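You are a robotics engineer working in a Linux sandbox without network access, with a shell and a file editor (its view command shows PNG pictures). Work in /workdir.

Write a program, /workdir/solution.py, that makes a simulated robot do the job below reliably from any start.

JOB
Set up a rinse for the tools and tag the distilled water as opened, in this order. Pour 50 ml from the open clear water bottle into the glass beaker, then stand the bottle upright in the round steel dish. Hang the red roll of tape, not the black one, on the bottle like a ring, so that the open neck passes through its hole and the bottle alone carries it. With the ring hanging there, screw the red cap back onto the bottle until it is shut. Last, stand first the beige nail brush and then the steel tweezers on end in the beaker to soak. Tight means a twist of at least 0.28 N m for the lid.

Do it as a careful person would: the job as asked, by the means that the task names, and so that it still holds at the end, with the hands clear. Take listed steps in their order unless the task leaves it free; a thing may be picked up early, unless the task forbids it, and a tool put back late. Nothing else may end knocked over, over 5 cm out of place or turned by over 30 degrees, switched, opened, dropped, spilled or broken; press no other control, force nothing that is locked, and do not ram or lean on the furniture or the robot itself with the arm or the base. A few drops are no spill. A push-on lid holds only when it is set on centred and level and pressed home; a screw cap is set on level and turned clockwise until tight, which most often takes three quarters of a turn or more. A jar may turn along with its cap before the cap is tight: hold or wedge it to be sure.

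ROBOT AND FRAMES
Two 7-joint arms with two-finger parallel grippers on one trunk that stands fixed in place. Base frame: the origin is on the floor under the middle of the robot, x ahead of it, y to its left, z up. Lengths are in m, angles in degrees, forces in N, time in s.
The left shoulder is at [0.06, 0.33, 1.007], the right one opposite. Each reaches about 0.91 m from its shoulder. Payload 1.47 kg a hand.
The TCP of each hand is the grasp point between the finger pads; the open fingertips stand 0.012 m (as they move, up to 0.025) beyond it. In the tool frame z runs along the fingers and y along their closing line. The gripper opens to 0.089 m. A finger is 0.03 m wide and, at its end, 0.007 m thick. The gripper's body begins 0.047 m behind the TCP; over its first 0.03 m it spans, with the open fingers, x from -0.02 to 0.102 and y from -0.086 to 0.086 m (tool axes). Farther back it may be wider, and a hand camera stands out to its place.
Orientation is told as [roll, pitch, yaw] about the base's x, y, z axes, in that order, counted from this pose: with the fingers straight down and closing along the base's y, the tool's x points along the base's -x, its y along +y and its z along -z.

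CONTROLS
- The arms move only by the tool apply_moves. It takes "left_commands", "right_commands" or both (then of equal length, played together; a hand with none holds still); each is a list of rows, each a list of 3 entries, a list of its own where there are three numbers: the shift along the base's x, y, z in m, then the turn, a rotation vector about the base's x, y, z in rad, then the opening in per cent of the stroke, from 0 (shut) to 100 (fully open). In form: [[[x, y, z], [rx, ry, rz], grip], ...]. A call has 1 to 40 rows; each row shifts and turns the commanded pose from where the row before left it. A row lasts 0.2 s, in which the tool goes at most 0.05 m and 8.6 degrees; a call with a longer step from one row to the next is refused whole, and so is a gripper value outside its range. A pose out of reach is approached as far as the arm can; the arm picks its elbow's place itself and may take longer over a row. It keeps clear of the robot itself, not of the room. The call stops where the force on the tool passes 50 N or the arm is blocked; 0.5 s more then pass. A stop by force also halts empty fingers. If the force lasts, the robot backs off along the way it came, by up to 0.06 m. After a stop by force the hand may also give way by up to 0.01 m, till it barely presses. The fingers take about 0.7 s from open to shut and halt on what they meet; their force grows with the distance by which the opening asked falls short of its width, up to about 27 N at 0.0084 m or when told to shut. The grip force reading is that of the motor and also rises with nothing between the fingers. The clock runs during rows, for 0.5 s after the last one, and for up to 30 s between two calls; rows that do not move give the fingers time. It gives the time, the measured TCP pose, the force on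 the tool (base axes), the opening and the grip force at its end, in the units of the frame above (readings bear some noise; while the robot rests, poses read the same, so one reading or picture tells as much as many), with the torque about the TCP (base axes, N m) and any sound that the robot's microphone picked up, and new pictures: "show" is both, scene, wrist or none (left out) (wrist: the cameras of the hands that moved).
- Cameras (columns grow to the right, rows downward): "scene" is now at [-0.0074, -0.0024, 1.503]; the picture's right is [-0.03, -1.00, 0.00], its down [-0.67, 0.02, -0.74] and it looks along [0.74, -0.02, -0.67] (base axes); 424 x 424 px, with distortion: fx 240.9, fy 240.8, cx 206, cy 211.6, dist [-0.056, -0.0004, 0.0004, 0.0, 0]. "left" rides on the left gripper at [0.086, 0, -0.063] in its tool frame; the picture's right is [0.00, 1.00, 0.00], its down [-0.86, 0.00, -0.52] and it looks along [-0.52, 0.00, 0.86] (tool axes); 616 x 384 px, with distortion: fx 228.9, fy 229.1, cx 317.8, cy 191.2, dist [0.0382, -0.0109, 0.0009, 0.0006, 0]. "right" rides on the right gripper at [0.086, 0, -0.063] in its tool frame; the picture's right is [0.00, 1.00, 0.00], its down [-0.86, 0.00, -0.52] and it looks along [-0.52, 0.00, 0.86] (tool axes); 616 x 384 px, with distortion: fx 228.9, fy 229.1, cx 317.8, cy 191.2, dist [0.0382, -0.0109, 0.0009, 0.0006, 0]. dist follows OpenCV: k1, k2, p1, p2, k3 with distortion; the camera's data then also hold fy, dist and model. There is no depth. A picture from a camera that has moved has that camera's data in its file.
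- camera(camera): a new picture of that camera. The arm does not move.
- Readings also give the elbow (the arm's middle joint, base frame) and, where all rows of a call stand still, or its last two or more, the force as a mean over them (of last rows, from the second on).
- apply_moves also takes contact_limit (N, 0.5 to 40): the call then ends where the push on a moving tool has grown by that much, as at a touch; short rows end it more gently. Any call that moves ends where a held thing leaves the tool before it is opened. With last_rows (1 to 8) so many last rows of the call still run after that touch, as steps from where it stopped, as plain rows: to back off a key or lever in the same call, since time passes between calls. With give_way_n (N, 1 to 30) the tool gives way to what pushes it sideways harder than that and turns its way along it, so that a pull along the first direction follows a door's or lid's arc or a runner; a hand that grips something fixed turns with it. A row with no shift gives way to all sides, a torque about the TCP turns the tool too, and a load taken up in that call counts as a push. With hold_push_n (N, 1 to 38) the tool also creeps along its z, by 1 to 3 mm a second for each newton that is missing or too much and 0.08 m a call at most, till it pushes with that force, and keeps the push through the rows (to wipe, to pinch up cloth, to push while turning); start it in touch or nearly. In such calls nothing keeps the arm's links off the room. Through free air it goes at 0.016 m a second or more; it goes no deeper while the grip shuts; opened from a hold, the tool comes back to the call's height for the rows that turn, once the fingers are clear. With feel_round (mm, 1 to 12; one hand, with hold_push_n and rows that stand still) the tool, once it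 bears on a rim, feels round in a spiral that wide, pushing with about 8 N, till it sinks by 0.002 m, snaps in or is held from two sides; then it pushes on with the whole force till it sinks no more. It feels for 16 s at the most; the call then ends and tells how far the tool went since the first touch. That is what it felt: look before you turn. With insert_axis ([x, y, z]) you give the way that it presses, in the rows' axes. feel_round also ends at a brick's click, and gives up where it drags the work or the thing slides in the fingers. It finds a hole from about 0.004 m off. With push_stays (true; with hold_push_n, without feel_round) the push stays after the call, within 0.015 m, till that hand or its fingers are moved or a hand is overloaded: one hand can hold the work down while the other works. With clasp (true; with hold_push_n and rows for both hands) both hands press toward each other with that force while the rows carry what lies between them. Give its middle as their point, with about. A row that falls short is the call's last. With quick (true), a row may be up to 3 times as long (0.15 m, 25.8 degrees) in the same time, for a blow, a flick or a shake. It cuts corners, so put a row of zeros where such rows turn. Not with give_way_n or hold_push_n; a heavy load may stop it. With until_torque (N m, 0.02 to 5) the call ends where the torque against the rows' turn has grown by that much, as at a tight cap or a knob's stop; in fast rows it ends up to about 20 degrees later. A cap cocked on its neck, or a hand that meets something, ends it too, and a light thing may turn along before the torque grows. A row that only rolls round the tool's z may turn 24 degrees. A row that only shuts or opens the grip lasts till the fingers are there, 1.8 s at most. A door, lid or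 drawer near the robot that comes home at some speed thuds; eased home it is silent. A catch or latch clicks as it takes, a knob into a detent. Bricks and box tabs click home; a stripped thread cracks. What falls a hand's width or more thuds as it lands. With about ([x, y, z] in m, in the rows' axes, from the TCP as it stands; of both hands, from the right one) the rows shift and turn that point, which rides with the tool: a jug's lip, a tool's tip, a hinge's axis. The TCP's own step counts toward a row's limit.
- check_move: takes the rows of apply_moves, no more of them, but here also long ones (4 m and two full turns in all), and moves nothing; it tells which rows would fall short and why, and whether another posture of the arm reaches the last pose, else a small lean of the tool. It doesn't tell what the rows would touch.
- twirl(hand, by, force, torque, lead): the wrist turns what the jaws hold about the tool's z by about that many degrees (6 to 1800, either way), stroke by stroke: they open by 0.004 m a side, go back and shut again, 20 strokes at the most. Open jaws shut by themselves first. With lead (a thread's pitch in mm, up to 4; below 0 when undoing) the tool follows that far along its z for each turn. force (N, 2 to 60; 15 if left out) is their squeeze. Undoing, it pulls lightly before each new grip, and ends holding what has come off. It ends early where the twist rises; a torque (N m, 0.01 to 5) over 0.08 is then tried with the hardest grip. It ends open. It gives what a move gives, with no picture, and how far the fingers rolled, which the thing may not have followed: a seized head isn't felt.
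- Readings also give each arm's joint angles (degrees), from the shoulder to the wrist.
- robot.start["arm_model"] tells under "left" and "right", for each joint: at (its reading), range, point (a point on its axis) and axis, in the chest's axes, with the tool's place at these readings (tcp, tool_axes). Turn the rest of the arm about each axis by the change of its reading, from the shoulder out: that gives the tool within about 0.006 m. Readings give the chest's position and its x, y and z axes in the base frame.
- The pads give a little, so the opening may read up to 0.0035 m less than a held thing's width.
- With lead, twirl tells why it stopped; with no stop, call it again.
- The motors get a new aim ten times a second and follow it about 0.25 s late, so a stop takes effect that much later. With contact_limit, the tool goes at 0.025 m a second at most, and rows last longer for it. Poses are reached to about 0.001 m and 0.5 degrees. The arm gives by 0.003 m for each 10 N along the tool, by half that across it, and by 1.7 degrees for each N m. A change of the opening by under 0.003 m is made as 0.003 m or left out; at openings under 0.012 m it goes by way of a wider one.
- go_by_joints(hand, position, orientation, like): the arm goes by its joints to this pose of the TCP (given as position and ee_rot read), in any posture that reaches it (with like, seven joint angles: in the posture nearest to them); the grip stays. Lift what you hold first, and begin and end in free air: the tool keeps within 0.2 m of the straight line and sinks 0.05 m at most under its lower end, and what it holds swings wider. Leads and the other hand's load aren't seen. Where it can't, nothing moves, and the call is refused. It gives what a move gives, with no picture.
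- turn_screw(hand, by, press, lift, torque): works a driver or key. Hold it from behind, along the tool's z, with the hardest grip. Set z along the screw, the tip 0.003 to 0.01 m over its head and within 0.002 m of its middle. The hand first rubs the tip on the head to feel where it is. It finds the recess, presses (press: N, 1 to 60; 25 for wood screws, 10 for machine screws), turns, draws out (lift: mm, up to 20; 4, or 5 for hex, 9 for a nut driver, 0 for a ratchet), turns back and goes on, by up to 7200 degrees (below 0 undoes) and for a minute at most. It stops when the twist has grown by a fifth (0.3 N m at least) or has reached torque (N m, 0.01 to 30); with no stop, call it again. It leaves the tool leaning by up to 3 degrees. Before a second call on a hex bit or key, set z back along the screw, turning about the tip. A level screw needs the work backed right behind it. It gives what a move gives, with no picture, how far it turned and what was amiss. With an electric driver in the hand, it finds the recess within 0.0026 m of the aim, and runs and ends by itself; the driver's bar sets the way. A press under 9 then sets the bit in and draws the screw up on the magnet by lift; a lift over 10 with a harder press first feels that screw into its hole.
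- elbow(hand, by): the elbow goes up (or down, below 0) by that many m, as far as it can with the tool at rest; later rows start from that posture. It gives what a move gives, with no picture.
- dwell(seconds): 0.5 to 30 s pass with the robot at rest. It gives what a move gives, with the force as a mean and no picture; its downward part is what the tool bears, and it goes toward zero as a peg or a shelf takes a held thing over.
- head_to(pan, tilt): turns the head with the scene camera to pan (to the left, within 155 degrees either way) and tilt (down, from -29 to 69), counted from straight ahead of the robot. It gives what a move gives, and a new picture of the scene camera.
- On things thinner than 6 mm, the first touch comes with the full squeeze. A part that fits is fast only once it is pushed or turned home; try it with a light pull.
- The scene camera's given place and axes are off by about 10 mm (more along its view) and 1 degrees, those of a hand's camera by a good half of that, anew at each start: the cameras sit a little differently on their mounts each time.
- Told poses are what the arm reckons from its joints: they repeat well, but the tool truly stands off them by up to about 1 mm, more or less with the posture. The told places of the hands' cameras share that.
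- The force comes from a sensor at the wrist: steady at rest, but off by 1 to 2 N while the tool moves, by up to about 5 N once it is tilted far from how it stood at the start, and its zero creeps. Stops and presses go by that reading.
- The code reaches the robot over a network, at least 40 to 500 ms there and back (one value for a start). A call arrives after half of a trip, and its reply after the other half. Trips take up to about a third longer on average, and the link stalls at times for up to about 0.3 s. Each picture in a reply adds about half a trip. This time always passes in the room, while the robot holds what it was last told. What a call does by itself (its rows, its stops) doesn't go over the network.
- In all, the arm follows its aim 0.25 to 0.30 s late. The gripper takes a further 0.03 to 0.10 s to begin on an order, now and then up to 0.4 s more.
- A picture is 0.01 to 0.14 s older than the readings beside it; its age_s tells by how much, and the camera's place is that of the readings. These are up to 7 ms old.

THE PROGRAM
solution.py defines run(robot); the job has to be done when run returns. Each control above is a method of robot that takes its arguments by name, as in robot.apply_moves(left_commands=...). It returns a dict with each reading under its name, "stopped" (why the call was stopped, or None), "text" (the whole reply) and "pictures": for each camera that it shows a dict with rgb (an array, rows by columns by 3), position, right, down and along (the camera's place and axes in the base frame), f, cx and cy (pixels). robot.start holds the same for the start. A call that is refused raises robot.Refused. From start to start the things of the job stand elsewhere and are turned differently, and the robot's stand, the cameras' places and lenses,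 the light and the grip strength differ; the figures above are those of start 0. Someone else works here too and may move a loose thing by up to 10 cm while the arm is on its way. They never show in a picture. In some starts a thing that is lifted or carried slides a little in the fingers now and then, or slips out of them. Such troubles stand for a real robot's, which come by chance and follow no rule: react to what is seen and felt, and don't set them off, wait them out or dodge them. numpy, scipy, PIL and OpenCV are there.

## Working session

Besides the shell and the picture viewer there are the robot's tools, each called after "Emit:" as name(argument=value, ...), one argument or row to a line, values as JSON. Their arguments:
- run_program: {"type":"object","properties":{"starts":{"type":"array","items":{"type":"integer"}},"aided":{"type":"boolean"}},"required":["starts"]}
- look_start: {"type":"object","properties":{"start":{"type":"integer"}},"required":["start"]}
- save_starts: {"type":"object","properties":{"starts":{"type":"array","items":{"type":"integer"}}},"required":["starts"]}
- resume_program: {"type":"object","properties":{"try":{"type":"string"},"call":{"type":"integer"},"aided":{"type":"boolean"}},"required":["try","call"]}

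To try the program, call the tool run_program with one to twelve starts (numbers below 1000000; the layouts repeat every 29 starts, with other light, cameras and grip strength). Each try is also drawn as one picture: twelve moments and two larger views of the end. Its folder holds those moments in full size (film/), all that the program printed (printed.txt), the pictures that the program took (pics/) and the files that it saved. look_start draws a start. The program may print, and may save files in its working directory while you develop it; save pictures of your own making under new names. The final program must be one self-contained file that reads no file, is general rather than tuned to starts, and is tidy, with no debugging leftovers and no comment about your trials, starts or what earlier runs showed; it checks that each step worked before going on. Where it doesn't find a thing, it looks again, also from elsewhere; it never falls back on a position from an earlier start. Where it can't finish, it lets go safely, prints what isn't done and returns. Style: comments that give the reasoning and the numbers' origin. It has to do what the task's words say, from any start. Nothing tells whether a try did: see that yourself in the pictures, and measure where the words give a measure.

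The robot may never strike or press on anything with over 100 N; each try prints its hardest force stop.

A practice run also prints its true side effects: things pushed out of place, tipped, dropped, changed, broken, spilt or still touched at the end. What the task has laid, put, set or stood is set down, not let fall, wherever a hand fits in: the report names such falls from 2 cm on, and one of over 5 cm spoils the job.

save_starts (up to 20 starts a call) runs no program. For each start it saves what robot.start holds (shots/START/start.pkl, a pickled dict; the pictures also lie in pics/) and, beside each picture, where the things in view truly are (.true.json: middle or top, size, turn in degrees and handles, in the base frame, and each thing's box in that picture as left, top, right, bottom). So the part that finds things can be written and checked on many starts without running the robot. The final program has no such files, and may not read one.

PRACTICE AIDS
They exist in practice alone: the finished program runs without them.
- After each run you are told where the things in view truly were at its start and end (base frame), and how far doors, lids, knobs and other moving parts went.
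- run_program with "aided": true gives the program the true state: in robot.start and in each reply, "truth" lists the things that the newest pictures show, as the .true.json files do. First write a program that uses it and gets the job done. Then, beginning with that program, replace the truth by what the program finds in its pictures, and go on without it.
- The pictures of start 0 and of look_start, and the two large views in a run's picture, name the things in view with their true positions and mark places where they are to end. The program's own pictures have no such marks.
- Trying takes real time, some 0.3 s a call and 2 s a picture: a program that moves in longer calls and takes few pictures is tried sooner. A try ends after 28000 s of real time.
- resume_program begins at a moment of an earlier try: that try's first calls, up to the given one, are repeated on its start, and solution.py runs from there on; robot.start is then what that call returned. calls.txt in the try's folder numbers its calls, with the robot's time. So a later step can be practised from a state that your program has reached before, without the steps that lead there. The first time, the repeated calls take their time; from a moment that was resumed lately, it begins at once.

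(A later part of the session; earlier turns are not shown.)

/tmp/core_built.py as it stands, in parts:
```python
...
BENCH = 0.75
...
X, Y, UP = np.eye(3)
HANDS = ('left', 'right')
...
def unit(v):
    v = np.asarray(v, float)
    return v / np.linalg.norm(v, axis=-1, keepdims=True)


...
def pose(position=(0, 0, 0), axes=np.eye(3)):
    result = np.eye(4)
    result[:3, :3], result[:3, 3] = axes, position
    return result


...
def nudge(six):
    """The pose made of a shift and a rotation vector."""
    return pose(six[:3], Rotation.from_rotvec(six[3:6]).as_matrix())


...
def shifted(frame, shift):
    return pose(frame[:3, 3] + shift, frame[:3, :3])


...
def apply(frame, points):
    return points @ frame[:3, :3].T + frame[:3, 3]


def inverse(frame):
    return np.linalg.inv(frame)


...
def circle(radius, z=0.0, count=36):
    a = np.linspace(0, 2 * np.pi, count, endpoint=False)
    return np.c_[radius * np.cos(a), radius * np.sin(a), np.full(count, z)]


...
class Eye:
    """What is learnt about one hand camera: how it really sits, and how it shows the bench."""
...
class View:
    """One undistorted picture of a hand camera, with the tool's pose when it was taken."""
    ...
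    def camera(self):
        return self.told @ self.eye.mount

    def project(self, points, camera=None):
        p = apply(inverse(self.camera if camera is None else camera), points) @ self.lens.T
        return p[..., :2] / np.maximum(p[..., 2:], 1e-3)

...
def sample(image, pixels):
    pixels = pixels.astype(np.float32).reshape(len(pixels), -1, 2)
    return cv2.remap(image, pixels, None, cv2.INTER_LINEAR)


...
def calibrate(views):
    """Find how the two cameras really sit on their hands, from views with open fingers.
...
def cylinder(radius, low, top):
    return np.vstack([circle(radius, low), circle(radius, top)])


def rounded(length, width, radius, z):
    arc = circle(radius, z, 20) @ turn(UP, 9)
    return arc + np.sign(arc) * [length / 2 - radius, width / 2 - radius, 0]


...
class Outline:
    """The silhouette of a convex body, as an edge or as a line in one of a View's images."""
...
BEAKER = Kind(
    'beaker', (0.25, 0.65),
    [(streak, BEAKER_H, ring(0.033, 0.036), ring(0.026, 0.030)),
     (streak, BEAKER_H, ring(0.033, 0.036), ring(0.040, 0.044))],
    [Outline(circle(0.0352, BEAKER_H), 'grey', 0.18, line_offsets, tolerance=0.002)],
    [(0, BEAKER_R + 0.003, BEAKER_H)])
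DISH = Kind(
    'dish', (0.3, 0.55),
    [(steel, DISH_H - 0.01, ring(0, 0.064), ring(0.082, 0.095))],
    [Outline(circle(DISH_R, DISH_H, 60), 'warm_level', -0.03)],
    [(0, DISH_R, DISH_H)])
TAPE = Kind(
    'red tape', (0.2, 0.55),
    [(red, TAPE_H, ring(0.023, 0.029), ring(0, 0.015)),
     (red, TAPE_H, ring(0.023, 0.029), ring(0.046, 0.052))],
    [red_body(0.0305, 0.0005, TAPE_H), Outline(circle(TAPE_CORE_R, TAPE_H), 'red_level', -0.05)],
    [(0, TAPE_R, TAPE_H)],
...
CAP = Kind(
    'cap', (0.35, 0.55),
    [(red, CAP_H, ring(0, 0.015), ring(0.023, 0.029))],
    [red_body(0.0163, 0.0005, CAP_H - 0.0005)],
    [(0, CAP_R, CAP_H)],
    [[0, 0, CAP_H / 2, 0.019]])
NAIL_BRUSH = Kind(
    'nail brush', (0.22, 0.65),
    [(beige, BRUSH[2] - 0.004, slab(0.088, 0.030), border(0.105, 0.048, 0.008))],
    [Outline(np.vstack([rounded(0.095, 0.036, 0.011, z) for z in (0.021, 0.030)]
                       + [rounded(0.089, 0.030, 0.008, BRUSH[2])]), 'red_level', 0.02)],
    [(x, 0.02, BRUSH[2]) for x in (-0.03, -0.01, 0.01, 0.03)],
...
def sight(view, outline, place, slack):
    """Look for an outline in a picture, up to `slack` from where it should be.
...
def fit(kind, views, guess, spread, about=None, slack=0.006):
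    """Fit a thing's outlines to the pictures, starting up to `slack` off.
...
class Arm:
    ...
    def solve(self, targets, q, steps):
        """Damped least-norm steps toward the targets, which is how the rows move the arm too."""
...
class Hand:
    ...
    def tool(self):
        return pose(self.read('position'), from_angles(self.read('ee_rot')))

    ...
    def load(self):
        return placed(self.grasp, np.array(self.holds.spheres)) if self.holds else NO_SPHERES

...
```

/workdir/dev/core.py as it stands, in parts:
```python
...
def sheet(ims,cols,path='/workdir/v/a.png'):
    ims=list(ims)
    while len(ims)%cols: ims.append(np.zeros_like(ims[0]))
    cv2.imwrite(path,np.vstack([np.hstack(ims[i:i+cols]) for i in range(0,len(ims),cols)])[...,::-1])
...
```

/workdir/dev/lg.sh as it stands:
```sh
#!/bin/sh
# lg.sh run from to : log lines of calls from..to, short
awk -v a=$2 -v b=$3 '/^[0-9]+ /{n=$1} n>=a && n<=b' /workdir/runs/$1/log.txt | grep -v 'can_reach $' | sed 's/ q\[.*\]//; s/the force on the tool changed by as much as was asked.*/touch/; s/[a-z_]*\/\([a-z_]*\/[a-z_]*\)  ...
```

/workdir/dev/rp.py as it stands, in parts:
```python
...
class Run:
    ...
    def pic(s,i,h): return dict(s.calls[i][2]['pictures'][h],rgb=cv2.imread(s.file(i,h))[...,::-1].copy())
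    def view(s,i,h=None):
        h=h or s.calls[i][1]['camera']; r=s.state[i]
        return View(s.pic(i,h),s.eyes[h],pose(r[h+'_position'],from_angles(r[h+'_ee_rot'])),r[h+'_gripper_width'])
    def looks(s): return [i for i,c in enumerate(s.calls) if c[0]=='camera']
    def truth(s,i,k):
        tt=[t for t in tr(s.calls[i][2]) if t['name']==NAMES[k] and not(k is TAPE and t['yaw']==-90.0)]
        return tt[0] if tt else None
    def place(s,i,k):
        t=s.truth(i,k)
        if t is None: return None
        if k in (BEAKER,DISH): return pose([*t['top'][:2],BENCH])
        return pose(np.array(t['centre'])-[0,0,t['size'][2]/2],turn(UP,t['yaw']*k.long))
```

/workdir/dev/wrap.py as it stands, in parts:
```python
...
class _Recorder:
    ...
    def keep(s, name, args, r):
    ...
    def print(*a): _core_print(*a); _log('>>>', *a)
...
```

```bash
cd /workdir; cat src/d_arm*
```

```text
# ------------------------------------------------------------------------------- the arm model
# Bodies are sets of spheres (x, y, z, radius); obstacles are upright columns (x, y, radius, top).

NO_SPHERES = np.zeros((0, 4))
PALM = np.array([[0, y, -0.073, 0.026] for y in (-0.026, 0, 0.026)]
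                + [[0, y, -0.115, 0.035] for y in (-0.015, 0.015)]
                + [[0, 0, z, 0.045] for z in (-0.16, -0.21, -0.26)]
                + [[0.09, 0, -0.08, 0.027], [0.06, 0, -0.11, 0.012],      # the camera on its stalk
                   [-0.042, 0, -0.108, 0.026]])                           # the box opposite it
POSTS = np.array([[-0.03, 0, 0.08, 1.6], [0.06, 0.33, 0.06, 1.07], [0.06, -0.33, 0.06, 1.07]])
CLUTTER = 0.03               # the small things that lie about near the job are lower than this
HIGH = 1.12                  # a TCP up here carries the tools well over everything


def finger_spheres(width):
    tip, inner = tip_reach(width), width / 2
    one = np.array([[x, inner + 0.0035, tip - 0.004, 0.004] for x in (-0.011, 0.011)]
                   + [[x, inner + 0.0065, tip - 0.022, 0.007] for x in (-0.009, 0.009)]
                   + [[0, inner + 0.008, tip - 0.048, 0.014],
                      [0, 0.048 + 0.337 * width, tip - 0.083, 0.012]])
    return np.vstack([one, one * [1, -1, 1, 1]])


def placed(frames, spheres):
    """Spheres given in a frame's own axes, for one frame or a stack of them."""
    centres = spheres[:, :3] @ np.swapaxes(frames[..., :3, :3], -1, -2) + frames[..., None, :3, 3]
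    return np.concatenate([centres, np.broadcast_to(spheres[:, 3:], centres.shape[:-1] + (1,))], -1)


def column_gap(spheres, columns):
    if not len(columns) or not spheres.shape[-2]:
        return np.ones(spheres.shape[:-2])
    s = spheres[..., None, :]
    out = np.hypot(s[..., 0] - columns[:, 0], s[..., 1] - columns[:, 1]) - columns[:, 2]
    over = s[..., 2] - columns[:, 3]
    gap = np.where((out > 0) & (over > 0), np.hypot(out, over), np.maximum(out, over))
    return (gap - s[..., 3]).min((-1, -2))


def sphere_gap(spheres, others):
    squares = ((spheres[..., :3] ** 2).sum(-1)[..., None] + (others[:, :3] ** 2).sum(-1)
               - 2 * spheres[..., :3] @ others[:, :3].T)
    return (np.sqrt(np.maximum(squares, 0)) - spheres[..., 3:] - others[:, 3]).min((-1, -2))


class Arm:
    """Forward and inverse kinematics, for many postures at once."""

    def __init__(self, start, name):
        model = start['arm_model'][name]
        chest = pose(start['chest position'], np.array(start['chest axes']).T)
        self.at = np.radians(model['at'])
        self.points = apply(chest, np.array(model['point']))
        self.axes = unit(np.array(model['axis']) @ chest[:3, :3].T)
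        self.tool = chest @ pose(
            model['tcp'], Rotation.from_matrix(np.array(model['tool_axes']).T).as_matrix())
        self.twists = np.zeros((7, 4, 4))
        for twist, axis, point in zip(self.twists, self.axes, self.points):
            twist[:3, :3] = np.cross(np.eye(3), axis)
            twist[:3, 3] = -np.cross(axis, point)
        # The elbow is straight at 23 degrees, and folds the arm onto itself beyond about 160.
        limits = np.array(model['range'], float) + [3, -3]
        limits[3], limits[5, 1] = (28, 162), 150
        self.low, self.high = np.radians(limits).T
        # Beyond these, the shoulder is turned over or the wrist is bent backward.
        limits[0, 0], limits[2, 1], limits[5, 0] = -45, 45, 0
        self.easy = np.radians(limits).T

    def forward(self, q):
        """The tool's pose, and each joint's point and axis."""
        frame, points, axes = np.eye(4), [], []
        for twist, point, axis, angle in zip(self.twists, self.points, self.axes, (q - self.at).T):
            angle = angle[:, None, None]
            frame = frame @ (np.eye(4) + np.sin(angle) * twist + (1 - np.cos(angle)) * (twist @ twist))
            points.append(frame[:, :3, :3] @ point + frame[:, :3, 3])
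            axes.append(frame[:, :3, :3] @ axis)
        return frame @ self.tool, np.stack(points, 1), np.stack(axes, 1)

    def solve(self, targets, q, steps):
        """Damped least-norm steps toward the targets, which is how the rows move the arm too."""
        free = np.ones(q.shape)
        for step in range(steps + 1):
            tool, points, axes = self.forward(q)
            spin = 0.5 * np.cross(tool[:, :3, :3], targets[:, :3, :3], axis=1).sum(2)
            error = np.c_[targets[:, :3, 3] - tool[:, :3, 3], 0.3 * spin]
            reached = np.linalg.norm(error, axis=1) < 0.001
            if step == steps or (step and reached.all()):
                return q, reached & (np.einsum('nij,nij->n', tool[:, :3, :3], targets[:, :3, :3]) > 2)
            slopes = np.concatenate([np.cross(axes, tool[:, None, :3, 3] - points), 0.3 * axes], 2)
            slopes *= free[..., None]
            change = (slopes @ np.linalg.solve(np.swapaxes(slopes, 1, 2) @ slopes + 1e-4 * np.eye(6),
                                               error[..., None]))[..., 0]
            change /= np.maximum(1, abs(change).max(1, keepdims=True) / 0.5)
            # A joint that has run into its limit sits the next step out.
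            q, wanted = np.clip(q + change, self.low, self.high), q + change
            free = np.where(q == wanted, 1.0, 0.02)

    def links(self, q):
        """Spheres over the upper arm, the elbow, the forearm and the wrist."""
        points = self.forward(q.reshape(-1, 7))[1]
        shoulder, elbow, wrist = points[:, 0], points[:, 3], points[:, 5]
        centres = [(shoulder + elbow) / 2] + [elbow + s * (wrist - elbow) for s in np.linspace(0, 1, 5)]
        radii = np.broadcast_to([[0.06], [0.07], [0.06], [0.06], [0.06], [0.055]], (len(points), 6, 1))
        return np.concatenate([np.stack(centres, 1), radii], 2).reshape(*q.shape[:-1], 6, 4)


# ------------------------------------------------------------------------------ planning moves

@dataclass
class Leg:
    """A straight move to a pose. `near` names the things that the hand is meant to come up to."""
    tool: np.ndarray
    width: float
    load: np.ndarray = None  # spheres in tool axes
    near: tuple = ()


@dataclass
class Option:
    """One way of doing something: its legs, how much it is disliked, and the caller's note."""
    legs: list
    cost: float = 0.0
    note: object = None


@dataclass
class Way:
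    """How to get to an option's first pose: by rows through `via`, or by way of a new posture."""
    cost: float
    option: Option
    via: list = None
    posture: np.ndarray = None


def between(a, b, step=0.035, degrees=14):
    """Poses along the straight move from a to b, without a itself."""
    shift, spin = difference(a, b)
    count = int(np.ceil(max(np.linalg.norm(shift) / step,
                            np.degrees(np.linalg.norm(spin)) / degrees, 1e-6)))
    shares = np.arange(1, count + 1)[:, None] / count
    poses = np.tile(np.eye(4), (count, 1, 1))
    poses[:, :3, :3] = Rotation.from_rotvec(shares * spin).as_matrix() @ a[:3, :3]
    poses[:, :3, 3] = a[:3, 3] + shares * shift
    return poses


def tightness(gap):
    """The cost of passing this closely: none beyond 3 cm, and ruled out under 2 mm."""
    return np.where(gap < 0.002, np.inf, 2 * np.clip(1 - gap / 0.03, 0, 1) ** 2)


class Planner:
    """Weighs moves of one arm against the bench, the things on it and the other arm."""

    def __init__(self, arm, other_arm, columns, front):
        self.arm, self.other_arm, self.columns, self.front = arm, other_arm, columns, front

    def columns_but(self, near=()):
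        return np.vstack([NO_SPHERES] + [c for kind, c in self.columns.items() if kind not in near])

    def bench_gap(self, spheres):
        out = self.front - spheres[..., 0]
        over = spheres[..., 2] - BENCH - CLUTTER
        gap = np.where((out > 0) & (over > 0), np.hypot(out, over), np.maximum(out, over))
        return (gap - spheres[..., 3]).min(-1)

    def hand_gap(self, poses, leg):
        """How much room the hand and its load have at each pose."""
        tips = np.vstack([finger_spheres(leg.width), NO_SPHERES if leg.load is None else leg.load])
        body = placed(poses, np.vstack([PALM, tips]))
        low = body[..., :len(PALM), :] if leg.near else body
        return np.min([column_gap(body, self.columns_but(leg.near)), self.bench_gap(low) + 0.01,
                       column_gap(body, POSTS), sphere_gap(body, self.other_arm) - 0.005], 0)

    def link_gap(self, q):
        links = self.arm.links(q)
        return np.min([column_gap(links, self.columns_but()), self.bench_gap(links),
                       column_gap(links[..., :4, :], POSTS[:1]), column_gap(links[..., 4:, :], POSTS),
                       sphere_gap(links, self.other_arm) - 0.01], 0)

    def path(self, start, legs):
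        """The poses along the legs, and the least room that the hand has on the way."""
        poses, gap = [start[None]], 1.0
        for leg in legs:
            poses.append(between(poses[-1][-1], leg.tool))
            gap = min(gap, self.hand_gap(poses[-1], leg).min())
        return np.concatenate(poses), gap

    def follow(self, paths, q):
        """Follow each path from its posture. Returns the costs and the last postures."""
        length = max(map(len, paths))
        poses = np.stack([path[np.minimum(np.arange(length), len(path) - 1)] for path in paths])
        postures, cost = [q], np.zeros(len(q))
        for k in range(1, length):
            live = np.isfinite(cost) & (k < np.array([len(path) for path in paths]))
            q = q.copy()
            if live.any():
                q[live], reached = self.arm.solve(poses[live, k], q[live], 7)
                cost[live] += np.where(reached, 0, np.inf)
            postures.append(q)
        postures = np.stack(postures, 1)
        live = np.isfinite(cost)
        if live.any():
            way = postures[live]
            margin = np.degrees(np.minimum(way - self.arm.low, self.arm.high - way)[:, 1:].min((1, 2)))
            jump = np.degrees(abs(np.diff(way, axis=1)).max((1, 2)))     # large near a singularity
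            odd = np.maximum(self.arm.easy[0] - way, way - self.arm.easy[1]).max(1).clip(0, 0.5).sum(1)
            cost[live] += (np.clip(1 - margin / 20, 0, 1) ** 2 + np.clip(jump / 20 - 1, 0, None) + 2 * odd
                           + tightness(self.link_gap(way).min(1) - 0.005))
        return cost, q

    def gate(self, tool):
        """A pose high over the given one, and near enough for the wrist to get up there."""
        high = at_height(tool, max(tool[2, 3], HIGH))
        wrist = backed(high, 0.247)[:3, 3] - self.arm.points[0]
        room = np.sqrt(max(0.6 ** 2 - wrist[2] ** 2, 0.09))
        return shifted(high, -unit(wrist * [1, 1, 0]) * max(np.hypot(*wrist[:2]) - room, 0))

    def stretch(self, option):
        """The cost of having the wrist near the end of its reach."""
        wrists = np.array([backed(leg.tool, 0.247)[:3, 3] for leg in option.legs])
        far = np.linalg.norm(wrists - self.arm.points[0], axis=1).max()
        return np.inf if far > 0.76 else 10 * max(far - 0.62, 0)

    def shortlist(self, options, count=20):
        """The options that leave the hand the most room, each with its cost."""
        rated = [(option.cost + self.stretch(option)
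                  + tightness(self.path(option.legs[0].tool, option.legs)[1]), option)
                 for option in options]
        rated = sorted((r for r in rated if np.isfinite(r[0])), key=lambda r: r[0])
        return rated[:count]

    def by_rows(self, here, q, rated):
        """Ways that keep the arm's posture."""
        ways, paths = [], []
        for cost, option in rated:
            entry = option.legs[0]
            rest = self.path(entry.tool, option.legs[1:])[0][1:]
            had = self.hand_gap(here[None], Leg(here, entry.width, entry.load))[0]
            rise = shifted(here, max(entry.tool[2, 3] - here[2, 3], 0.05) * UP)
            for extra, via in ((0, []), (0.15, [rise]), (0.15, [self.gate(entry.tool)]),
                               (0.3, [self.gate(here), self.gate(entry.tool)]),
                               (0.4, [rise, self.gate(here), self.gate(entry.tool)])):
                poses, gap = self.path(here, [Leg(tool, entry.width, entry.load)
                                              for tool in via + [entry.tool]])
                # A hand that is close to something already may move on, only not closer still.
                extra += tightness(gap + max(0.03 - had, 0) * (gap > had - 0.001))
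                if np.isfinite(extra):
                    paths.append(np.concatenate([poses, rest]))
                    ways.append(Way(cost + extra + 0.01 * len(paths[-1]), option, via=via))
        if ways:
            for way, cost in zip(ways, self.follow(paths, np.tile(q, (len(ways), 1)))[0]):
                way.cost += cost
        return [way for way in ways if np.isfinite(way.cost)]

    def by_joints(self, q, rated, seeds=28):
        """Ways that begin with a swing into a new posture, high over the option's first pose."""
        starts = []
        for cost, option in rated:
            entry = option.legs[0]
            gate = self.gate(entry.tool)
            poses, gap = self.path(gate, [Leg(gate, entry.width, entry.load)] + option.legs)
            if gap >= 0.002:
                starts.append((cost + 0.01 * len(poses), option, poses))
        if not starts:
            return []
        index = np.repeat(np.arange(len(starts)), seeds)
        guesses = np.random.default_rng(0).uniform(*self.arm.easy, (len(index), 7))
        postures, reached = self.arm.solve(np.stack([starts[i][2][0] for i in index]), guesses, 25)
        index, postures = index[reached], postures[reached]
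        if not len(index):
            return []
        costs, ends = self.follow([starts[i][2] for i in index], postures)
        elbow_height = self.arm.links(ends)[:, 1, 2]
        costs += 0.5 + 0.12 * abs(postures - q).max(1) + 3 * np.clip(1.1 - elbow_height, 0, None)
        return [Way(starts[i][0] + cost, starts[i][1], posture=posture)
                for i, cost, posture in zip(index, costs, postures)
                if np.isfinite(cost) and abs(posture - q).max() > 0.3]

    def joint_route(self, start, goal, leg):
        """Postures from one to the other, by way of a third where the direct swing is not clear.

        Each swing also meets go_by_joints' own bounds, so that it has no reason to go round.
        """
        spread = np.linspace(0, 1, 150)[:, None] * np.random.default_rng(0).normal(size=(150, 7))
        middles = np.clip((start + goal) / 2 + spread, self.arm.low + 0.1, self.arm.high - 0.1)
        shares = np.linspace(0, 1, 13)[:, None]

        def clear(a, b):
            q = a[:, None] + shares * (b - a)[:, None]
            poses = self.arm.forward(q.reshape(-1, 7))[0].reshape(*q.shape[:2], 4, 4)
            p = poses[..., :3, 3]
            line = p[:, :1] + shares * (p[:, -1:] - p[:, :1])
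            return ((np.linalg.norm(p - line, axis=2).max(1) < 0.19)
                    & (p[..., 2].min(1) > np.minimum(p[:, 0, 2], p[:, -1, 2]) - 0.045)
                    & (self.hand_gap(poses, leg).min(1) > 0.03) & (self.link_gap(q).min(1) > 0.015))

        if clear(start[None], goal[None])[0]:
            return [goal]
        good = clear(np.tile(start, (150, 1)), middles) & clear(middles, np.tile(goal, (150, 1)))
        return [middles[np.argmax(good)], goal] if good.any() else None
```

```bash
cd /workdir; W=190 dev/lg.sh 011_start207 185 215 | grep -v 'TRUE bottle\|TRUE red'; echo; grep -n '>>>' runs/011_start20[568]/log.txt
```

```text
185 0.0 soak/look right
      TRUE nail brush (590.0,-450.0,887.0) -> (706.0,9.0,910.0) yaw 65.0 tilt 94
      fit nail brush 1.00 at (704.8,9.7,913.9) lean 92.3 d(1.3,-0.5,6.9) err (-1.2,0.7,3.9)
      fit beaker 0.68 at (635.4,97.1,845.0) lean 0.0 d(-1.3,1.5,0.0) err (-0.6,5.1,0.0)?
186 279.3 soak/move r (635.7,89.3,944.8) x^3.6 w36.0 F[-0.1,0.3,-2.6]
187 0.0 soak/look right
      TRUE nail brush (706.0,9.0,910.0) -> (638.0,102.0,908.0) yaw 67.0 tilt 92
      fit nail brush 1.00 at (637.1,103.3,912.3) lean 90.5 d(0.2,-0.1,0.7) err (-0.9,1.3,4.3)
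188 284.9 soak/touch r (635.9,89.2,858.6) x^4.3 w36.0 F[-0.7,0.1,-1.5] STOP stopped in row 24 (right hand): touch
189 0.0 soak/look right
      TRUE nail brush (638.0,102.0,908.0) -> (638.0,102.0,821.0) yaw 98.0 tilt 91
      fit nail brush 1.00 at (636.9,102.9,825.3) lean 89.4 d(-0.2,-0.0,-0.8) err (-1.1,0.9,4.3)
>>> stand the nail brush in the beaker: the nail brush met something on the way into the beaker
190 286.8 back_out/move r (636.1,89.0,944.7) x^3.9 w36.0 F[-0.2,0.1,-2.7]
192 288.8 soak_brush/go/move r (542.9,23.8,948.2) x^3.6 w35.5 F[0.0,0.2,-2.5]
193 0.0 soak/look right
      TRUE nail brush (638.0,102.0,821.0) -> (543.0,36.0,907.0) yaw 150.0 tilt 91
      fit nail brush 1.00 at (542.6,36.9,913.0) lean 89.8 d(-1.6,-0.9,-2.1) err (-0.4,0.9,6.0)
      fit beaker 0.70 at (633.9,93.6,845.0) lean 0.0 d(-1.5,-3.5,0.0) err (-2.1,1.6,0.0)?
194 290.8 soak/move r (634.7,86.8,946.3) x^3.2 w35.5 F[-0.1,0.2,-2.6]
195 0.0 soak/look right
      TRUE nail brush (543.0,36.0,907.0) -> (636.0,100.0,906.0) yaw 133.0 tilt 91
      fit nail brush 1.00 at (635.2,100.7,910.6) lean 89.5 d(0.3,0.7,-0.6) err (-0.8,0.7,4.6)
196 296.6 soak/touch r (634.6,86.8,859.2) x^2.5 w35.5 F[0.0,0.1,-1.8] STOP stopped in row 25 (right hand): touch
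197 0.0 soak/look right
      TRUE nail brush (636.0,100.0,906.0) -> (636.0,100.0,819.0) yaw 104.0 tilt 91
      fit nail brush 1.00 at (635.6,101.0,823.3) lean 90.0 d(0.2,-0.0,-0.4) err (-0.4,1.0,4.3)
>>> stand the nail brush in the beaker: the nail brush met something on the way into the beaker
198 298.4 back_out/move r (634.4,86.0,945.6) x^3.3 w35.5 F[0.1,0.1,-2.7]
200 300.4 soak_brush/go/move r (699.3,-7.2,947.3) x^2.3 w35.5 F[0.1,0.1,-2.6]
201 0.0 soak/look right
      TRUE nail brush (636.0,100.0,819.0) -> (701.0,6.0,907.0) yaw 88.0 tilt 91
      fit nail brush 1.00 at (700.6,6.9,911.8) lean 90.3 d(0.0,-0.1,0.4) err (-0.4,0.9,4.8)
      fit beaker 0.57 at (636.0,94.1,845.0) lean 0.0 d(2.1,0.5,0.0) err (0.0,2.1,0.0)?
      cand beaker [0.27, 0.21, 0.21]
      fit beaker 0.46 at (611.5,164.8,845.0) lean 0.0 d(-0.4,1.2,-0.0) err (-24.5,72.8,0.0)?
202 302.5 soak/move r (634.9,86.5,947.5) x^2.7 w35.5 F[0.0,0.2,-2.7]
203 0.0 soak/look right
      TRUE nail brush (701.0,6.0,907.0) -> (637.0,99.0,907.0) yaw 83.0 tilt 91
      fit nail brush 1.00 at (636.6,100.5,911.3) lean 89.6 d(0.4,0.2,-0.6) err (-0.4,1.5,4.3)
204 308.3 soak/touch r (635.2,86.6,859.4) x^2.7 w35.5 F[0.1,0.2,-2.0] STOP stopped in row 25 (right hand): touch
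205 0.0 soak/look right
      TRUE nail brush (637.0,99.0,907.0) -> (637.0,100.0,817.0) yaw 105.0 tilt 91
      fit nail brush 1.00 at (636.6,100.4,821.9) lean 89.5 d(-0.2,-0.2,-1.4) err (-0.4,0.4,4.9)
>>> stand the nail brush in the beaker: the nail brush met something on the way into the beaker
206 310.1 back_out/move r (635.0,86.4,946.7) x^2.3 w35.5 F[-0.1,0.2,-2.7]
208 312.0 soak_brush/go/move r (701.0,-6.7,949.6) x^2.1 w35.5 F[-0.3,0.0,-3.1]
209 0.0 soak/look right
      TRUE nail brush (637.0,100.0,817.0) -> (703.0,6.0,907.0) yaw 72.0 tilt 91
      fit nail brush 1.00 at (702.9,7.7,911.1) lean 89.8 d(0.1,0.3,-1.2) err (-0.1,1.7,4.1)
      fit beaker 0.67 at (635.9,96.1,845.0) lean 0.0 d(-0.1,1.9,0.0) err (-0.1,4.1,0.0)?
210 314.1 soak/move r (633.9,87.9,950.1) x^2.1 w35.5 F[0.0,0.3,-2.6]
211 0.0 soak/look right
      TRUE nail brush (703.0,6.0,907.0) -> (636.0,101.0,908.0) yaw 74.0 tilt 91
      fit nail brush 1.00 at (635.8,102.3,911.2) lean 89.6 d(0.1,0.0,-0.4) err (-0.2,1.3,3.2)
212 320.0 soak/touch r (634.8,88.0,860.1) x^2.1 w35.5 F[0.0,0.0,-1.9] STOP stopped in row 26 (right hand): touch
213 0.0 soak/look right
      TRUE nail brush (636.0,101.0,908.0) -> (637.0,101.0,818.0) yaw 55.0 tilt 91
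      fit nail brush 1.00 at (636.5,102.0,822.0) lean 89.8 d(-0.5,-0.3,0.8) err (-0.5,1.0,4.0)
>>> stand the nail brush in the beaker: the nail brush met something on the way into the beaker
>>> not done: stand the nail brush in the beaker; stand the tweezers in the beaker; take the hands away

runs/011_start205/log.txt:135:>>> poured 63 ml
runs/011_start205/log.txt:284:>>> stand the tweezers in the beaker: the tweezers has moved
runs/011_start205/log.txt:300:>>> stand the tweezers in the beaker: the tweezers is not where it was
runs/011_start205/log.txt:314:>>> stand the tweezers in the beaker: the tweezers is not where it was
runs/011_start205/log.txt:348:>>> stand the tweezers in the beaker: the beaker is not where it was
runs/011_start205/log.txt:349:>>> not done: stand the tweezers in the beaker; take the hands away
runs/011_start206/log.txt:123:>>> poured 59 ml
runs/011_start206/log.txt:259:>>> stand the nail brush in the beaker: the nail brush met something on the way into the beaker
runs/011_start206/log.txt:275:>>> stand the nail brush in the beaker: the nail brush met something on the way into the beaker
runs/011_start206/log.txt:291:>>> stand the nail brush in the beaker: the nail brush met something on the way into the beaker
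runs/011_start206/log.txt:307:>>> stand the nail brush in the beaker: the nail brush met something on the way into the beaker
runs/011_start206/log.txt:308:>>> not done: stand the nail brush in the beaker; stand the tweezers in the beaker; take the hands away
runs/011_start208/log.txt:117:>>> poured 47 ml
runs/011_start208/log.txt:214:>>> screw the cap on: the cap came down on the rim of the neck
runs/011_start208/log.txt:282:>>> stand the nail brush in the beaker: the nail brush met something on the way into the beaker
runs/011_start208/log.txt:298:>>> stand the nail brush in the beaker: the nail brush met something on the way into the beaker
runs/011_start208/log.txt:314:>>> stand the nail brush in the beaker: the nail brush met something on the way into the beaker
runs/011_start208/log.txt:330:>>> stand the nail brush in the beaker: the nail brush met something on the way into the beaker
runs/011_start208/log.txt:331:>>> not done: stand the nail brush in the beaker; stand the tweezers in the beaker; take the hands away
```

```bash
cd /workdir; cat dev/t24.py; cat dev/core.py; cat dev/ed.py; ls runs | wc -l; ls runs/011_start205
```

```text
from rp import *
from scipy.optimize import least_squares
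def dist(poly,pts):
    a=poly; b=np.roll(poly,-1,0); n=unit(b-a)[:,::-1]*[1,-1]
    return ((pts[:,None]-a)*n).sum(2).max(1)
M={'tape':(TAPE,[.0305,.0005,.019,.0205],lambda p:[Outline(cylinder(p[0],p[1],p[2]),'red_level',.05),Outline(circle(p[3],p[2]),'red_level',-.05)]),
   'cap':(CAP,[.0170,.0005,.019,.0155,.017],lambda p:[Outline(np.vstack([circle(p[4],p[1]),circle(p[0],p[2]),circle(p[3],.022)]),'red_level',.05)]),
   'brush':(NAIL_BRUSH,[.095,.036,.011,.021,.030,.003],lambda p:[Outline(np.vstack([rounded(p[0],p[1],p[2],z) for z in (p[3],p[4])]+[rounded(p[0]-2*p[5],p[1]-2*p[5],p[2]-p[5],.034)]),'red_level',.02)])}
k,p,f=M[sys.argv[1]]; p=np.array(p); p0=p.copy(); data=[]
for d in sorted(glob.glob('/workdir/runs/01[1-9]_*')):
    r=Run(d)
    if 'truth' not in r.calls[1][2]: continue
    for i in r.looks():
        t=r.truth(i,k)
        if t is None or t['tilt']>1 or (k is CAP and 0.99<t['centre'][2]<1.01): continue
        v=r.view(i); P=r.place(i,k)
        if abs(P[2,3]-BENCH)<.0015: P[2,3]=BENCH
        if np.linalg.norm(v.camera[:3,3]-P[:3,3])<0.22 and sample(v.clear,v.project(apply(P,.01*UP[None])))[0,0]>.9 and (k is not NAIL_BRUSH or P[2,3]<.9): data.append([v,P,f'{d[-3:]}/{i}'])
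print(len(data)); true=[e[1].copy() for e in data]
for it in range(3):
    k.outlines=f(p); S=[]
    for e in data:
        e[1],s=fit(k,[e[0]],e[1],np.array([.01,.01,0,0,0,.05*k.long]))
        for j,o in enumerate(k.outlines):
            z=sight(e[0],o,e[1],0.002)
            if z: g=np.linalg.norm(z[2],axis=1)>.3; S.append((data.index(e) if 0 else [id(x) for x in data].index(id(e)),j,z[1][g]))
    n=len(p)
    def res(x):
        O=f(x[:n]); R=[]
        for m,j,tg in S:
            v,P,_=data[m]; px=v.project(apply(shifted(P,[*x[n+2*m:n+2*m+2],0]),O[j].body)); h=px[cv2.convexHull(px.astype(np.float32),returnPoints=False)[:,0]]
            R.append(dist(h,tg))
        return np.r_[np.concatenate(R),(x[:n]-p0)/.002,np.tile(x[n:]+np.concatenate([e[1][:2,3]-t[:2,3] for e,t in zip(data,true)]),12)/.003]
    s=least_squares(res,np.r_[p,np.zeros(2*len(data))],loss='cauchy',f_scale=.7,x_scale=1e-3,max_nfev=8); p=s.x[:n]; print(p*1000,np.median(abs(s.fun)))
k.outlines=f(p)
for (v,P,name),T in zip(data,true):
    mid=.01*UP
    if v.width<GRIPS[k].width+.003 and np.linalg.norm(v.tool[:3,3]-P[:3,3])<.06: q,s=fit(k,[v],P,np.array([0.005, 0.001, 0.005, 0.01, 0.08, 0.01]),v.tool@pose(.012*UP)); name+=' held'
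    else: q,s=refine(k,[v],T)
    print(name,f'{s:.2f} lean {lean(q):.1f} d{np.linalg.norm(v.tool[:3,3]-P[:3,3]):.2f}',(apply(q,mid)-apply(T,mid))@v.tool[:3,:3]*1000)
import glob,os,sys,pickle,time,json
_src=''.join(open(f).read() for f in sorted(glob.glob('/workdir/src/*.py')))
open('/tmp/core_built.py','w').write(_src)
sys.path.insert(0,'/tmp')
from core_built import *
import core_built as C
np.set_printoptions(precision=2,suppress=True,linewidth=180)
def tr(rep):
    t=rep['truth']
    return t['things'] if isinstance(t,dict) else t
def mkviews(L,eyes=None):
    eyes=eyes or {h:Eye() for h in HANDS}
    return [View(r['pictures'][h],eyes[h],pose(r[h+'_position'],from_angles(r[h+'_ee_rot'])),r[h+'_gripper_width']) for r in L for h in HANDS],eyes
def survey_views(f):
    L=pickle.load(open(f,'rb')); V,eyes=mkviews(L); cal=pickle.load(open('/workdir/dev/cal2.pkl','rb'))
    key=[k for k in cal if k.split('/')[-2]==f.split('/')[-2]][0]
    for h in HANDS: eyes[h].mount,eyes[h].wood=cal[key][h]
    return L,V
NAMES={BOTTLE:'distilled water bottle',BEAKER:'beaker',DISH:'parts dish',TAPE:'insulating tape',CAP:'lid',NAIL_BRUSH:'nail brush',STEEL_TWEEZERS:'tweezers'}
def overlay(v,kind,p,size=260,pad=1.5,label=''):
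    B=np.vstack([apply(p,o.body) for o in kind.outlines])
    uv=np.clip(v.project(B[apply(inverse(v.camera),B)[:,2]>0.015]),0,v.size)
    if not len(uv) or np.ptp(uv,axis=0).max()<3: return np.zeros((size,size,3),np.uint8)
    c=(uv.min(0)+uv.max(0))/2; r=np.ptp(uv,axis=0).max()/2*pad; s=size/(2*r)
    M=np.array([[s,0,size/2-s*c[0]],[0,s,size/2-s*c[1]]]); im=cv2.warpAffine(v.rgb,M,(size,size),flags=cv2.INTER_CUBIC)
    for o in kind.outlines:
        for q in np.clip(silhouette(v,apply(p,o.body))[1],-999,1999): cv2.circle(im,tuple(((q@M[:,:2].T+M[:,2])*16).astype(int)),12,(0,255,0),-1,cv2.LINE_AA,4)
    cv2.putText(im,label,(2,12),0,0.4,(255,255,0)); return im
def sheet(ims,cols,path='/workdir/v/a.png'):
    ims=list(ims)
    while len(ims)%cols: ims.append(np.zeros_like(ims[0]))
    cv2.imwrite(path,np.vstack([np.hstack(ims[i:i+cols]) for i in range(0,len(ims),cols)])[...,::-1])
def true_pose(T,k,near=None):
    tt=[t for t in T if t['name']==NAMES[k] and (k is not TAPE or t['size'][0]>0.058)]
    if not tt: return None
    t=tt[0]; return pose([*t.get('centre',t.get('top'))[:2],BENCH],turn(UP,t['yaw']))
def sub(f,a,b):
    f='/workdir/src/'+f; s=open(f).read(); assert s.count(a)==1,(f,a,s.count(a)); open(f,'w').write(s.replace(a,b))
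def cut(f,a,b,new):
    f='/workdir/src/'+f; s=open(f).read(); assert s.count(a)==1,(f,a,s.count(a)); i=s.index(a); j=s.index(b,i+1) if b else len(s); open(f,'w').write(s[:i]+new+s[j:])
34
cal.pkl
calls.pkl
calls.txt
film
film.png
log.txt
pics
printed.txt
solution.py
```

```bash
cd /workdir/dev; export OMP_NUM_THREADS=1 OPENBLAS_NUM_THREADS=1; ls ../runs | tr '\n' ' '; cat > t26.py <<'E'
# big bundle adjustment on the bench plane with all pictures of a run -> mount without the fingers
from rp import *
from scipy.optimize import least_squares
def hp(g): 
    g=np.log(g+.05); return cv2.GaussianBlur(g,(0,0),1.0)-cv2.GaussianBlur(g,(0,0),5)
def rect(v,area,cell=.001):
    cols,rows=np.ceil((area[1]-area[0])/cell).astype(int)
    cells=np.array([[cell,0,area[0,0]],[0,cell,area[0,1]],[0,0,BENCH],[0,0,1]]); warp=v.lens@inverse(v.camera)[:3]@cells
    w=lambda im:cv2.warpPerspective(im,warp,(cols,rows),flags=cv2.INTER_LINEAR|cv2.WARP_INVERSE_MAP)
    g=np.stack([*np.meshgrid(np.arange(cols),np.arange(rows)),np.ones((rows,cols))],-1)@warp[2]
    return w(v.grey),w(v.clear)*(g>.03),g
r=Run(sys.argv[1]); area=np.array([[.45,-.6],[.85,.7]])
ims=[]
for i in map(int,sys.argv[2:]):
    v=r.view(i); c=v.tool[:2,3]; a=np.array([c-.12,c+.12]); g,m,d=rect(v,a)
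    g2,m2,_=rect(r.view(3,r.calls[i][1]['camera']),a)
    ims+= [np.repeat(np.clip(128+hp(x)*2500,0,255).astype(np.uint8)[...,None],3,2) for x in (g,g2)]
sheet(ims,4)
E
python3 t26.py 011_start207 175 177 $(grep 'reach_for/look left' ../runs/011_start207/log.txt | cut -d' ' -f1)
```

```text
003_start0 004_start0 005_start0 005_start16 005_start27 006_start29 006_start30 006_start31 006_start32 006_start33 006_start34 006_start35 006_start36 006_start37 006_start38 006_start39 006_start40 007_start0 007_start29 007_start58 007_start87 008_start0 008_start29 008_start58 008_start87 009_start0 010_start101 010_start109 010_start113 010_start116 011_start205 011_start206 011_start207 011_start208 
```

View /workdir/v/a.png

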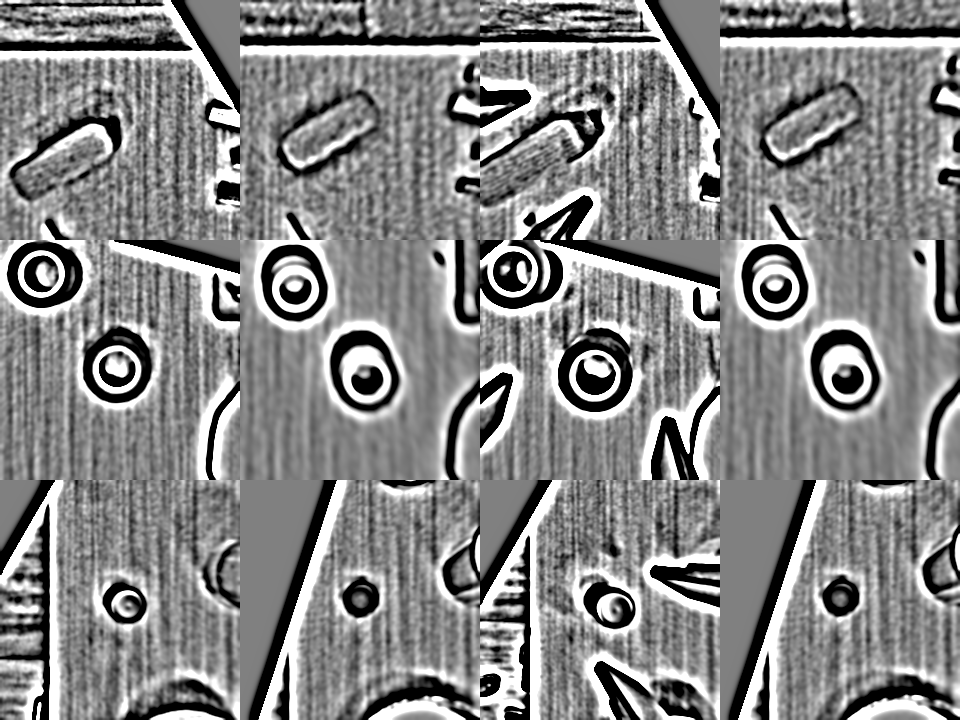

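```bash
cd /workdir/dev; export OMP_NUM_THREADS=1 OPENBLAS_NUM_THREADS=1; cat > t26.py <<'E'
# joint regression: shift of the finger constants + shapes, against the true places
from rp import *
from scipy.optimize import least_squares
def dist(poly,pts):
    a=poly; b=np.roll(poly,-1,0); n=unit(b-a)[:,::-1]*[1,-1]
    return ((pts[:,None]-a)*n).sum(2).max(1)
runs=[Run(d) for d in sorted(glob.glob('/workdir/runs/01[1-9]_*'))]
runs=[r for r in runs if 'truth' in r.calls[1][2]]
fo=C.finger_outline
def six(m): return np.r_[m[:3,3],Rotation.from_matrix(m[:3,:3]).as_rotvec()]
try: J=pickle.load(open('/tmp/J.pkl','rb'))
except:
    r=runs[2]; J={h:[] for h in HANDS}
    for d in (X,UP):
        C.finger_outline=lambda:[p+d*.002 for p in fo()]
        eyes={h:Eye() for h in HANDS}; V=[View(r.pic(i,h),eyes[h],r.view(i,h).tool,.089) for i in range(5) for h in HANDS]; calibrate(V)
        for h in HANDS: J[h].append((six(eyes[h].mount)-six(r.eyes[h].mount))/.002)
    pickle.dump(J,open('/tmp/J.pkl','wb'))
print(J)
M={TAPE:([.031,.0005,.019,.0205],lambda p:[Outline(cylinder(p[0],p[1],p[2]),'red_level',.05),Outline(circle(p[3],p[2]),'red_level',-.05)]),
   CAP:([.0173,.0005,.019,.0165,.017],lambda p:[Outline(np.vstack([circle(p[4],p[1]),circle(p[0],p[2]),circle(p[3],.022)]),'red_level',.05)]),
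   NAIL_BRUSH:([.095,.036,.012,.018,.030,.002],lambda p:[Outline(np.vstack([rounded(p[0],p[1],p[2],z) for z in (p[3],p[4])]+[rounded(p[0]-2*p[5],p[1]-2*p[5],p[2]-p[5],.034)]),'red_level',.02)]),
   BEAKER:([.0352,.095],lambda p:[Outline(circle(p[0],p[1]),'grey',.18,line_offsets,tolerance=.002)]),
   DISH:([.0755,.042],lambda p:[Outline(circle(p[0],p[1],60),'warm_level',-.03)])}
P0=np.concatenate([[0,0]]+[m[0] for m in M.values()]); ix=np.cumsum([2]+[len(m[0]) for m in M.values()]); sl={k:slice(a,b) for k,a,b in zip(M,ix,ix[1:])}
data=[]
for r in runs:
    for i,h in [(i,h) for i in range(1,5) for h in HANDS]+[(i,r.calls[i][1]['camera']) for i in r.looks()]:
        v=None
        for k in M:
            t=r.truth(i,k)
            if t is None or t.get('tilt',0)>1 or (k is CAP and 0.99<t['centre'][2]<1.01): continue
            v=v or r.view(i,h); P=r.place(i,k)
            if abs(P[2,3]-BENCH)<.0015: P[2,3]=BENCH
            c=np.linalg.norm(v.camera[:3,3]-P[:3,3])
            if c<0.42 and sample(v.clear,v.project(apply(P,.01*UP[None])))[0,0]>.9 and (k is not NAIL_BRUSH or P[2,3]<.9):
                k.outlines=M[k][1](P0[sl[k]]); q,s=fit(k,[v],P,np.array([.003,.003,.003,0,0,.05*k.long]))
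                if s<.75: continue
                S=[(j,z[1][np.linalg.norm(z[2],axis=1)>.3]) for j,o in enumerate(k.outlines) for z in [sight(v,o,q,.002)] if z]
                data.append((k,v,h,pose(P[:3,3],q[:3,:3]),S,f'{r.d[-3:]}/{i}',c))
        if v: v.rgb=None; [v.__dict__.pop(a,None) for a in ('colour','grey','redness','red_level','warm_level','covered','clear')]
print(len(data),{k.name:sum(d[0] is k for d in data) for k in M})
def resid(p,d,e):
    k,v,h,P,S,_,_=d; cam=v.told@nudge(six(v.eye.mount)+p[:2]@np.array(J[h])); O=M[k][1](p[sl[k]]); R=[]
    for j,tg in S:
        px=v.project(apply(shifted(P,e),O[j].body),cam); R.append(dist(px[cv2.convexHull(px.astype(np.float32),returnPoints=False)[:,0]],tg))
    R=np.concatenate(R); return R*np.sqrt(12/len(R))/.3
for fixed in (True,False):
  p=P0.copy(); E=np.zeros((len(data),3)); prior=np.r_[[1e-6 if fixed else .01]*2,[.002]*(len(p)-2)]
  for it in range(5):
    H=np.diag(1/prior**2); g=(p-P0)/prior**2; keep=[]; cost=0
    for d,e in zip(data,E):
        r0=resid(p,d,e); w=1/np.sqrt(1+(r0/np.sqrt(12/len(r0))*.3/.7)**2); cols=[0,1,*range(sl[d[0]].start,sl[d[0]].stop)]
        A=np.zeros((len(r0),len(p)))
        for c in cols: A[:,c]=(resid(p+np.eye(len(p))[c]*1e-4,d,e)-r0)/1e-4*w
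        B=np.stack([(resid(p,d,e+u*1e-4)-r0)/1e-4*w for u in np.eye(3)],1); r0=r0*w; se=np.hypot(.0007,.002*d[6])
        D=np.linalg.inv(B.T@B+np.eye(3)/se**2); ge=B.T@r0+e/se**2; cost+=r0@r0+e@e/se**2
        H+=A.T@A-A.T@B@D@B.T@A; g+=A.T@r0-A.T@B@D@ge; keep.append((D,ge,B.T@A))
    dp=-np.linalg.solve(H,g); p+=dp
    for n,(D,ge,BA) in enumerate(keep): E[n]-=D@(ge+BA@dp)
  print('cost',round(cost),'delta',p[:2]*1000,'+-',np.sqrt(np.diag(np.linalg.inv(H)))[:2]*1000)
  for k in M:
    print(' ',k.name,p[sl[k]]*1000)
    for lo,hi in ((0,.15),(.15,.25),(.25,1)):
        e=np.array([e@d[1].tool[:3,:3] for d,e in zip(data,E) if d[0] is k and lo<d[6]<hi])
        if len(e): print('     ',lo,len(e),e.mean(0)*1000,e.std(0)*1000)
E
time python3 t26.py
```

```text
{'left': [array([ 0.03, -0.85, -0.44, -0.43, -0.06, -0.11]), array([ 0.02, -0.54,  0.85, -0.23, -0.2 , -0.08])], 'right': [array([-0.06, -0.68, -0.52, -0.22, -0.09,  0.04]), array([ 0.01, -0.44,  0.65, -0.1 , -0.05, -0.06])]}
171 {'red tape': 58, 'cap': 52, 'nail brush': 17, 'beaker': 16, 'dish': 28}
cost 3661 delta [0. 0.] +- [0. 0.]
  red tape [30.75  1.95 20.83 20.4 ]
      0 18 [-0.4  -0.18 -0.48] [0.33 0.93 0.48]
      0.15 26 [-1.18  0.05 -0.4 ] [1.16 0.62 0.6 ]
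      0.25 14 [-1.19 -0.65 -0.4 ] [0.84 0.36 0.82]
  cap [16.44  0.96 20.35 16.24 16.8 ]
      0 21 [ 0.05 -0.05 -1.89] [0.8  0.6  0.64]
      0.15 7 [-0.58 -0.24 -0.74] [0.42 0.76 0.52]
      0.25 24 [-1.02 -0.83  0.3 ] [0.91 0.84 0.52]
  nail brush [95.09 35.65 12.82 17.74 31.35  1.75]
      0 2 [-1.5   2.58 -0.89] [0.24 0.18 0.23]
      0.15 10 [-0.91 -1.84 -1.26] [1.06 1.6  0.53]
      0.25 5 [-1.79 -1.2  -0.69] [0.6  1.82 0.48]
  beaker [34.54 94.8 ]
      0.15 6 [-1.93 -1.74 -1.12] [0.61 0.2  0.36]
      0.25 10 [-2.26 -0.35 -0.57] [1.33 1.33 1.33]
  dish [75.76 42.67]
      0.15 1 [-2.7  -0.61 -0.94] [0. 0. 0.]
      0.25 27 [-1.12 -0.11 -0.54] [0.86 1.18 1.44]
cost 2936 delta [0.54 2.49] +- [0.11 0.15]
  red tape [30.63  0.51 19.24 20.33]
      0 18 [ 0.43 -0.18  0.11] [0.32 0.94 0.45]
      0.15 26 [-0.37  0.01 -0.06] [0.87 0.64 0.6 ]
      0.25 14 [ 0.28 -0.57  0.06] [0.87 0.42 0.48]
  cap [16.13  0.35 20.12 15.47 16.7 ]
      0 21 [ 0.95 -0.06 -0.44] [0.79 0.63 0.69]
      0.15 7 [ 0.42 -0.28 -0.36] [0.45 0.77 0.52]
      0.25 24 [-0.41 -0.65  0.71] [1.05 0.86 0.83]
  nail brush [94.28 35.41 12.65 17.18 31.33  2.01]
      0 2 [-0.51  2.52  0.06] [0.24 0.18 0.23]
      0.15 10 [-0.12 -1.87  0.03] [0.98 1.59 0.42]
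      0.25 5 [-0.87 -1.46 -0.36] [0.58 1.77 0.46]
  beaker [34.41 93.97]
      0.15 6 [-1.04 -1.75 -0.09] [1.1  0.45 0.49]
      0.25 10 [-1.51 -0.7   0.13] [1.31 1.39 1.07]
  dish [75.55 41.82]
      0.15 1 [-1.9  -0.46  0.53] [0. 0. 0.]
      0.25 27 [-0.23 -0.07  0.2 ] [0.73 1.37 1.41]
real	0m26.198s
user	0m23.538s
sys	0m0.994s
```

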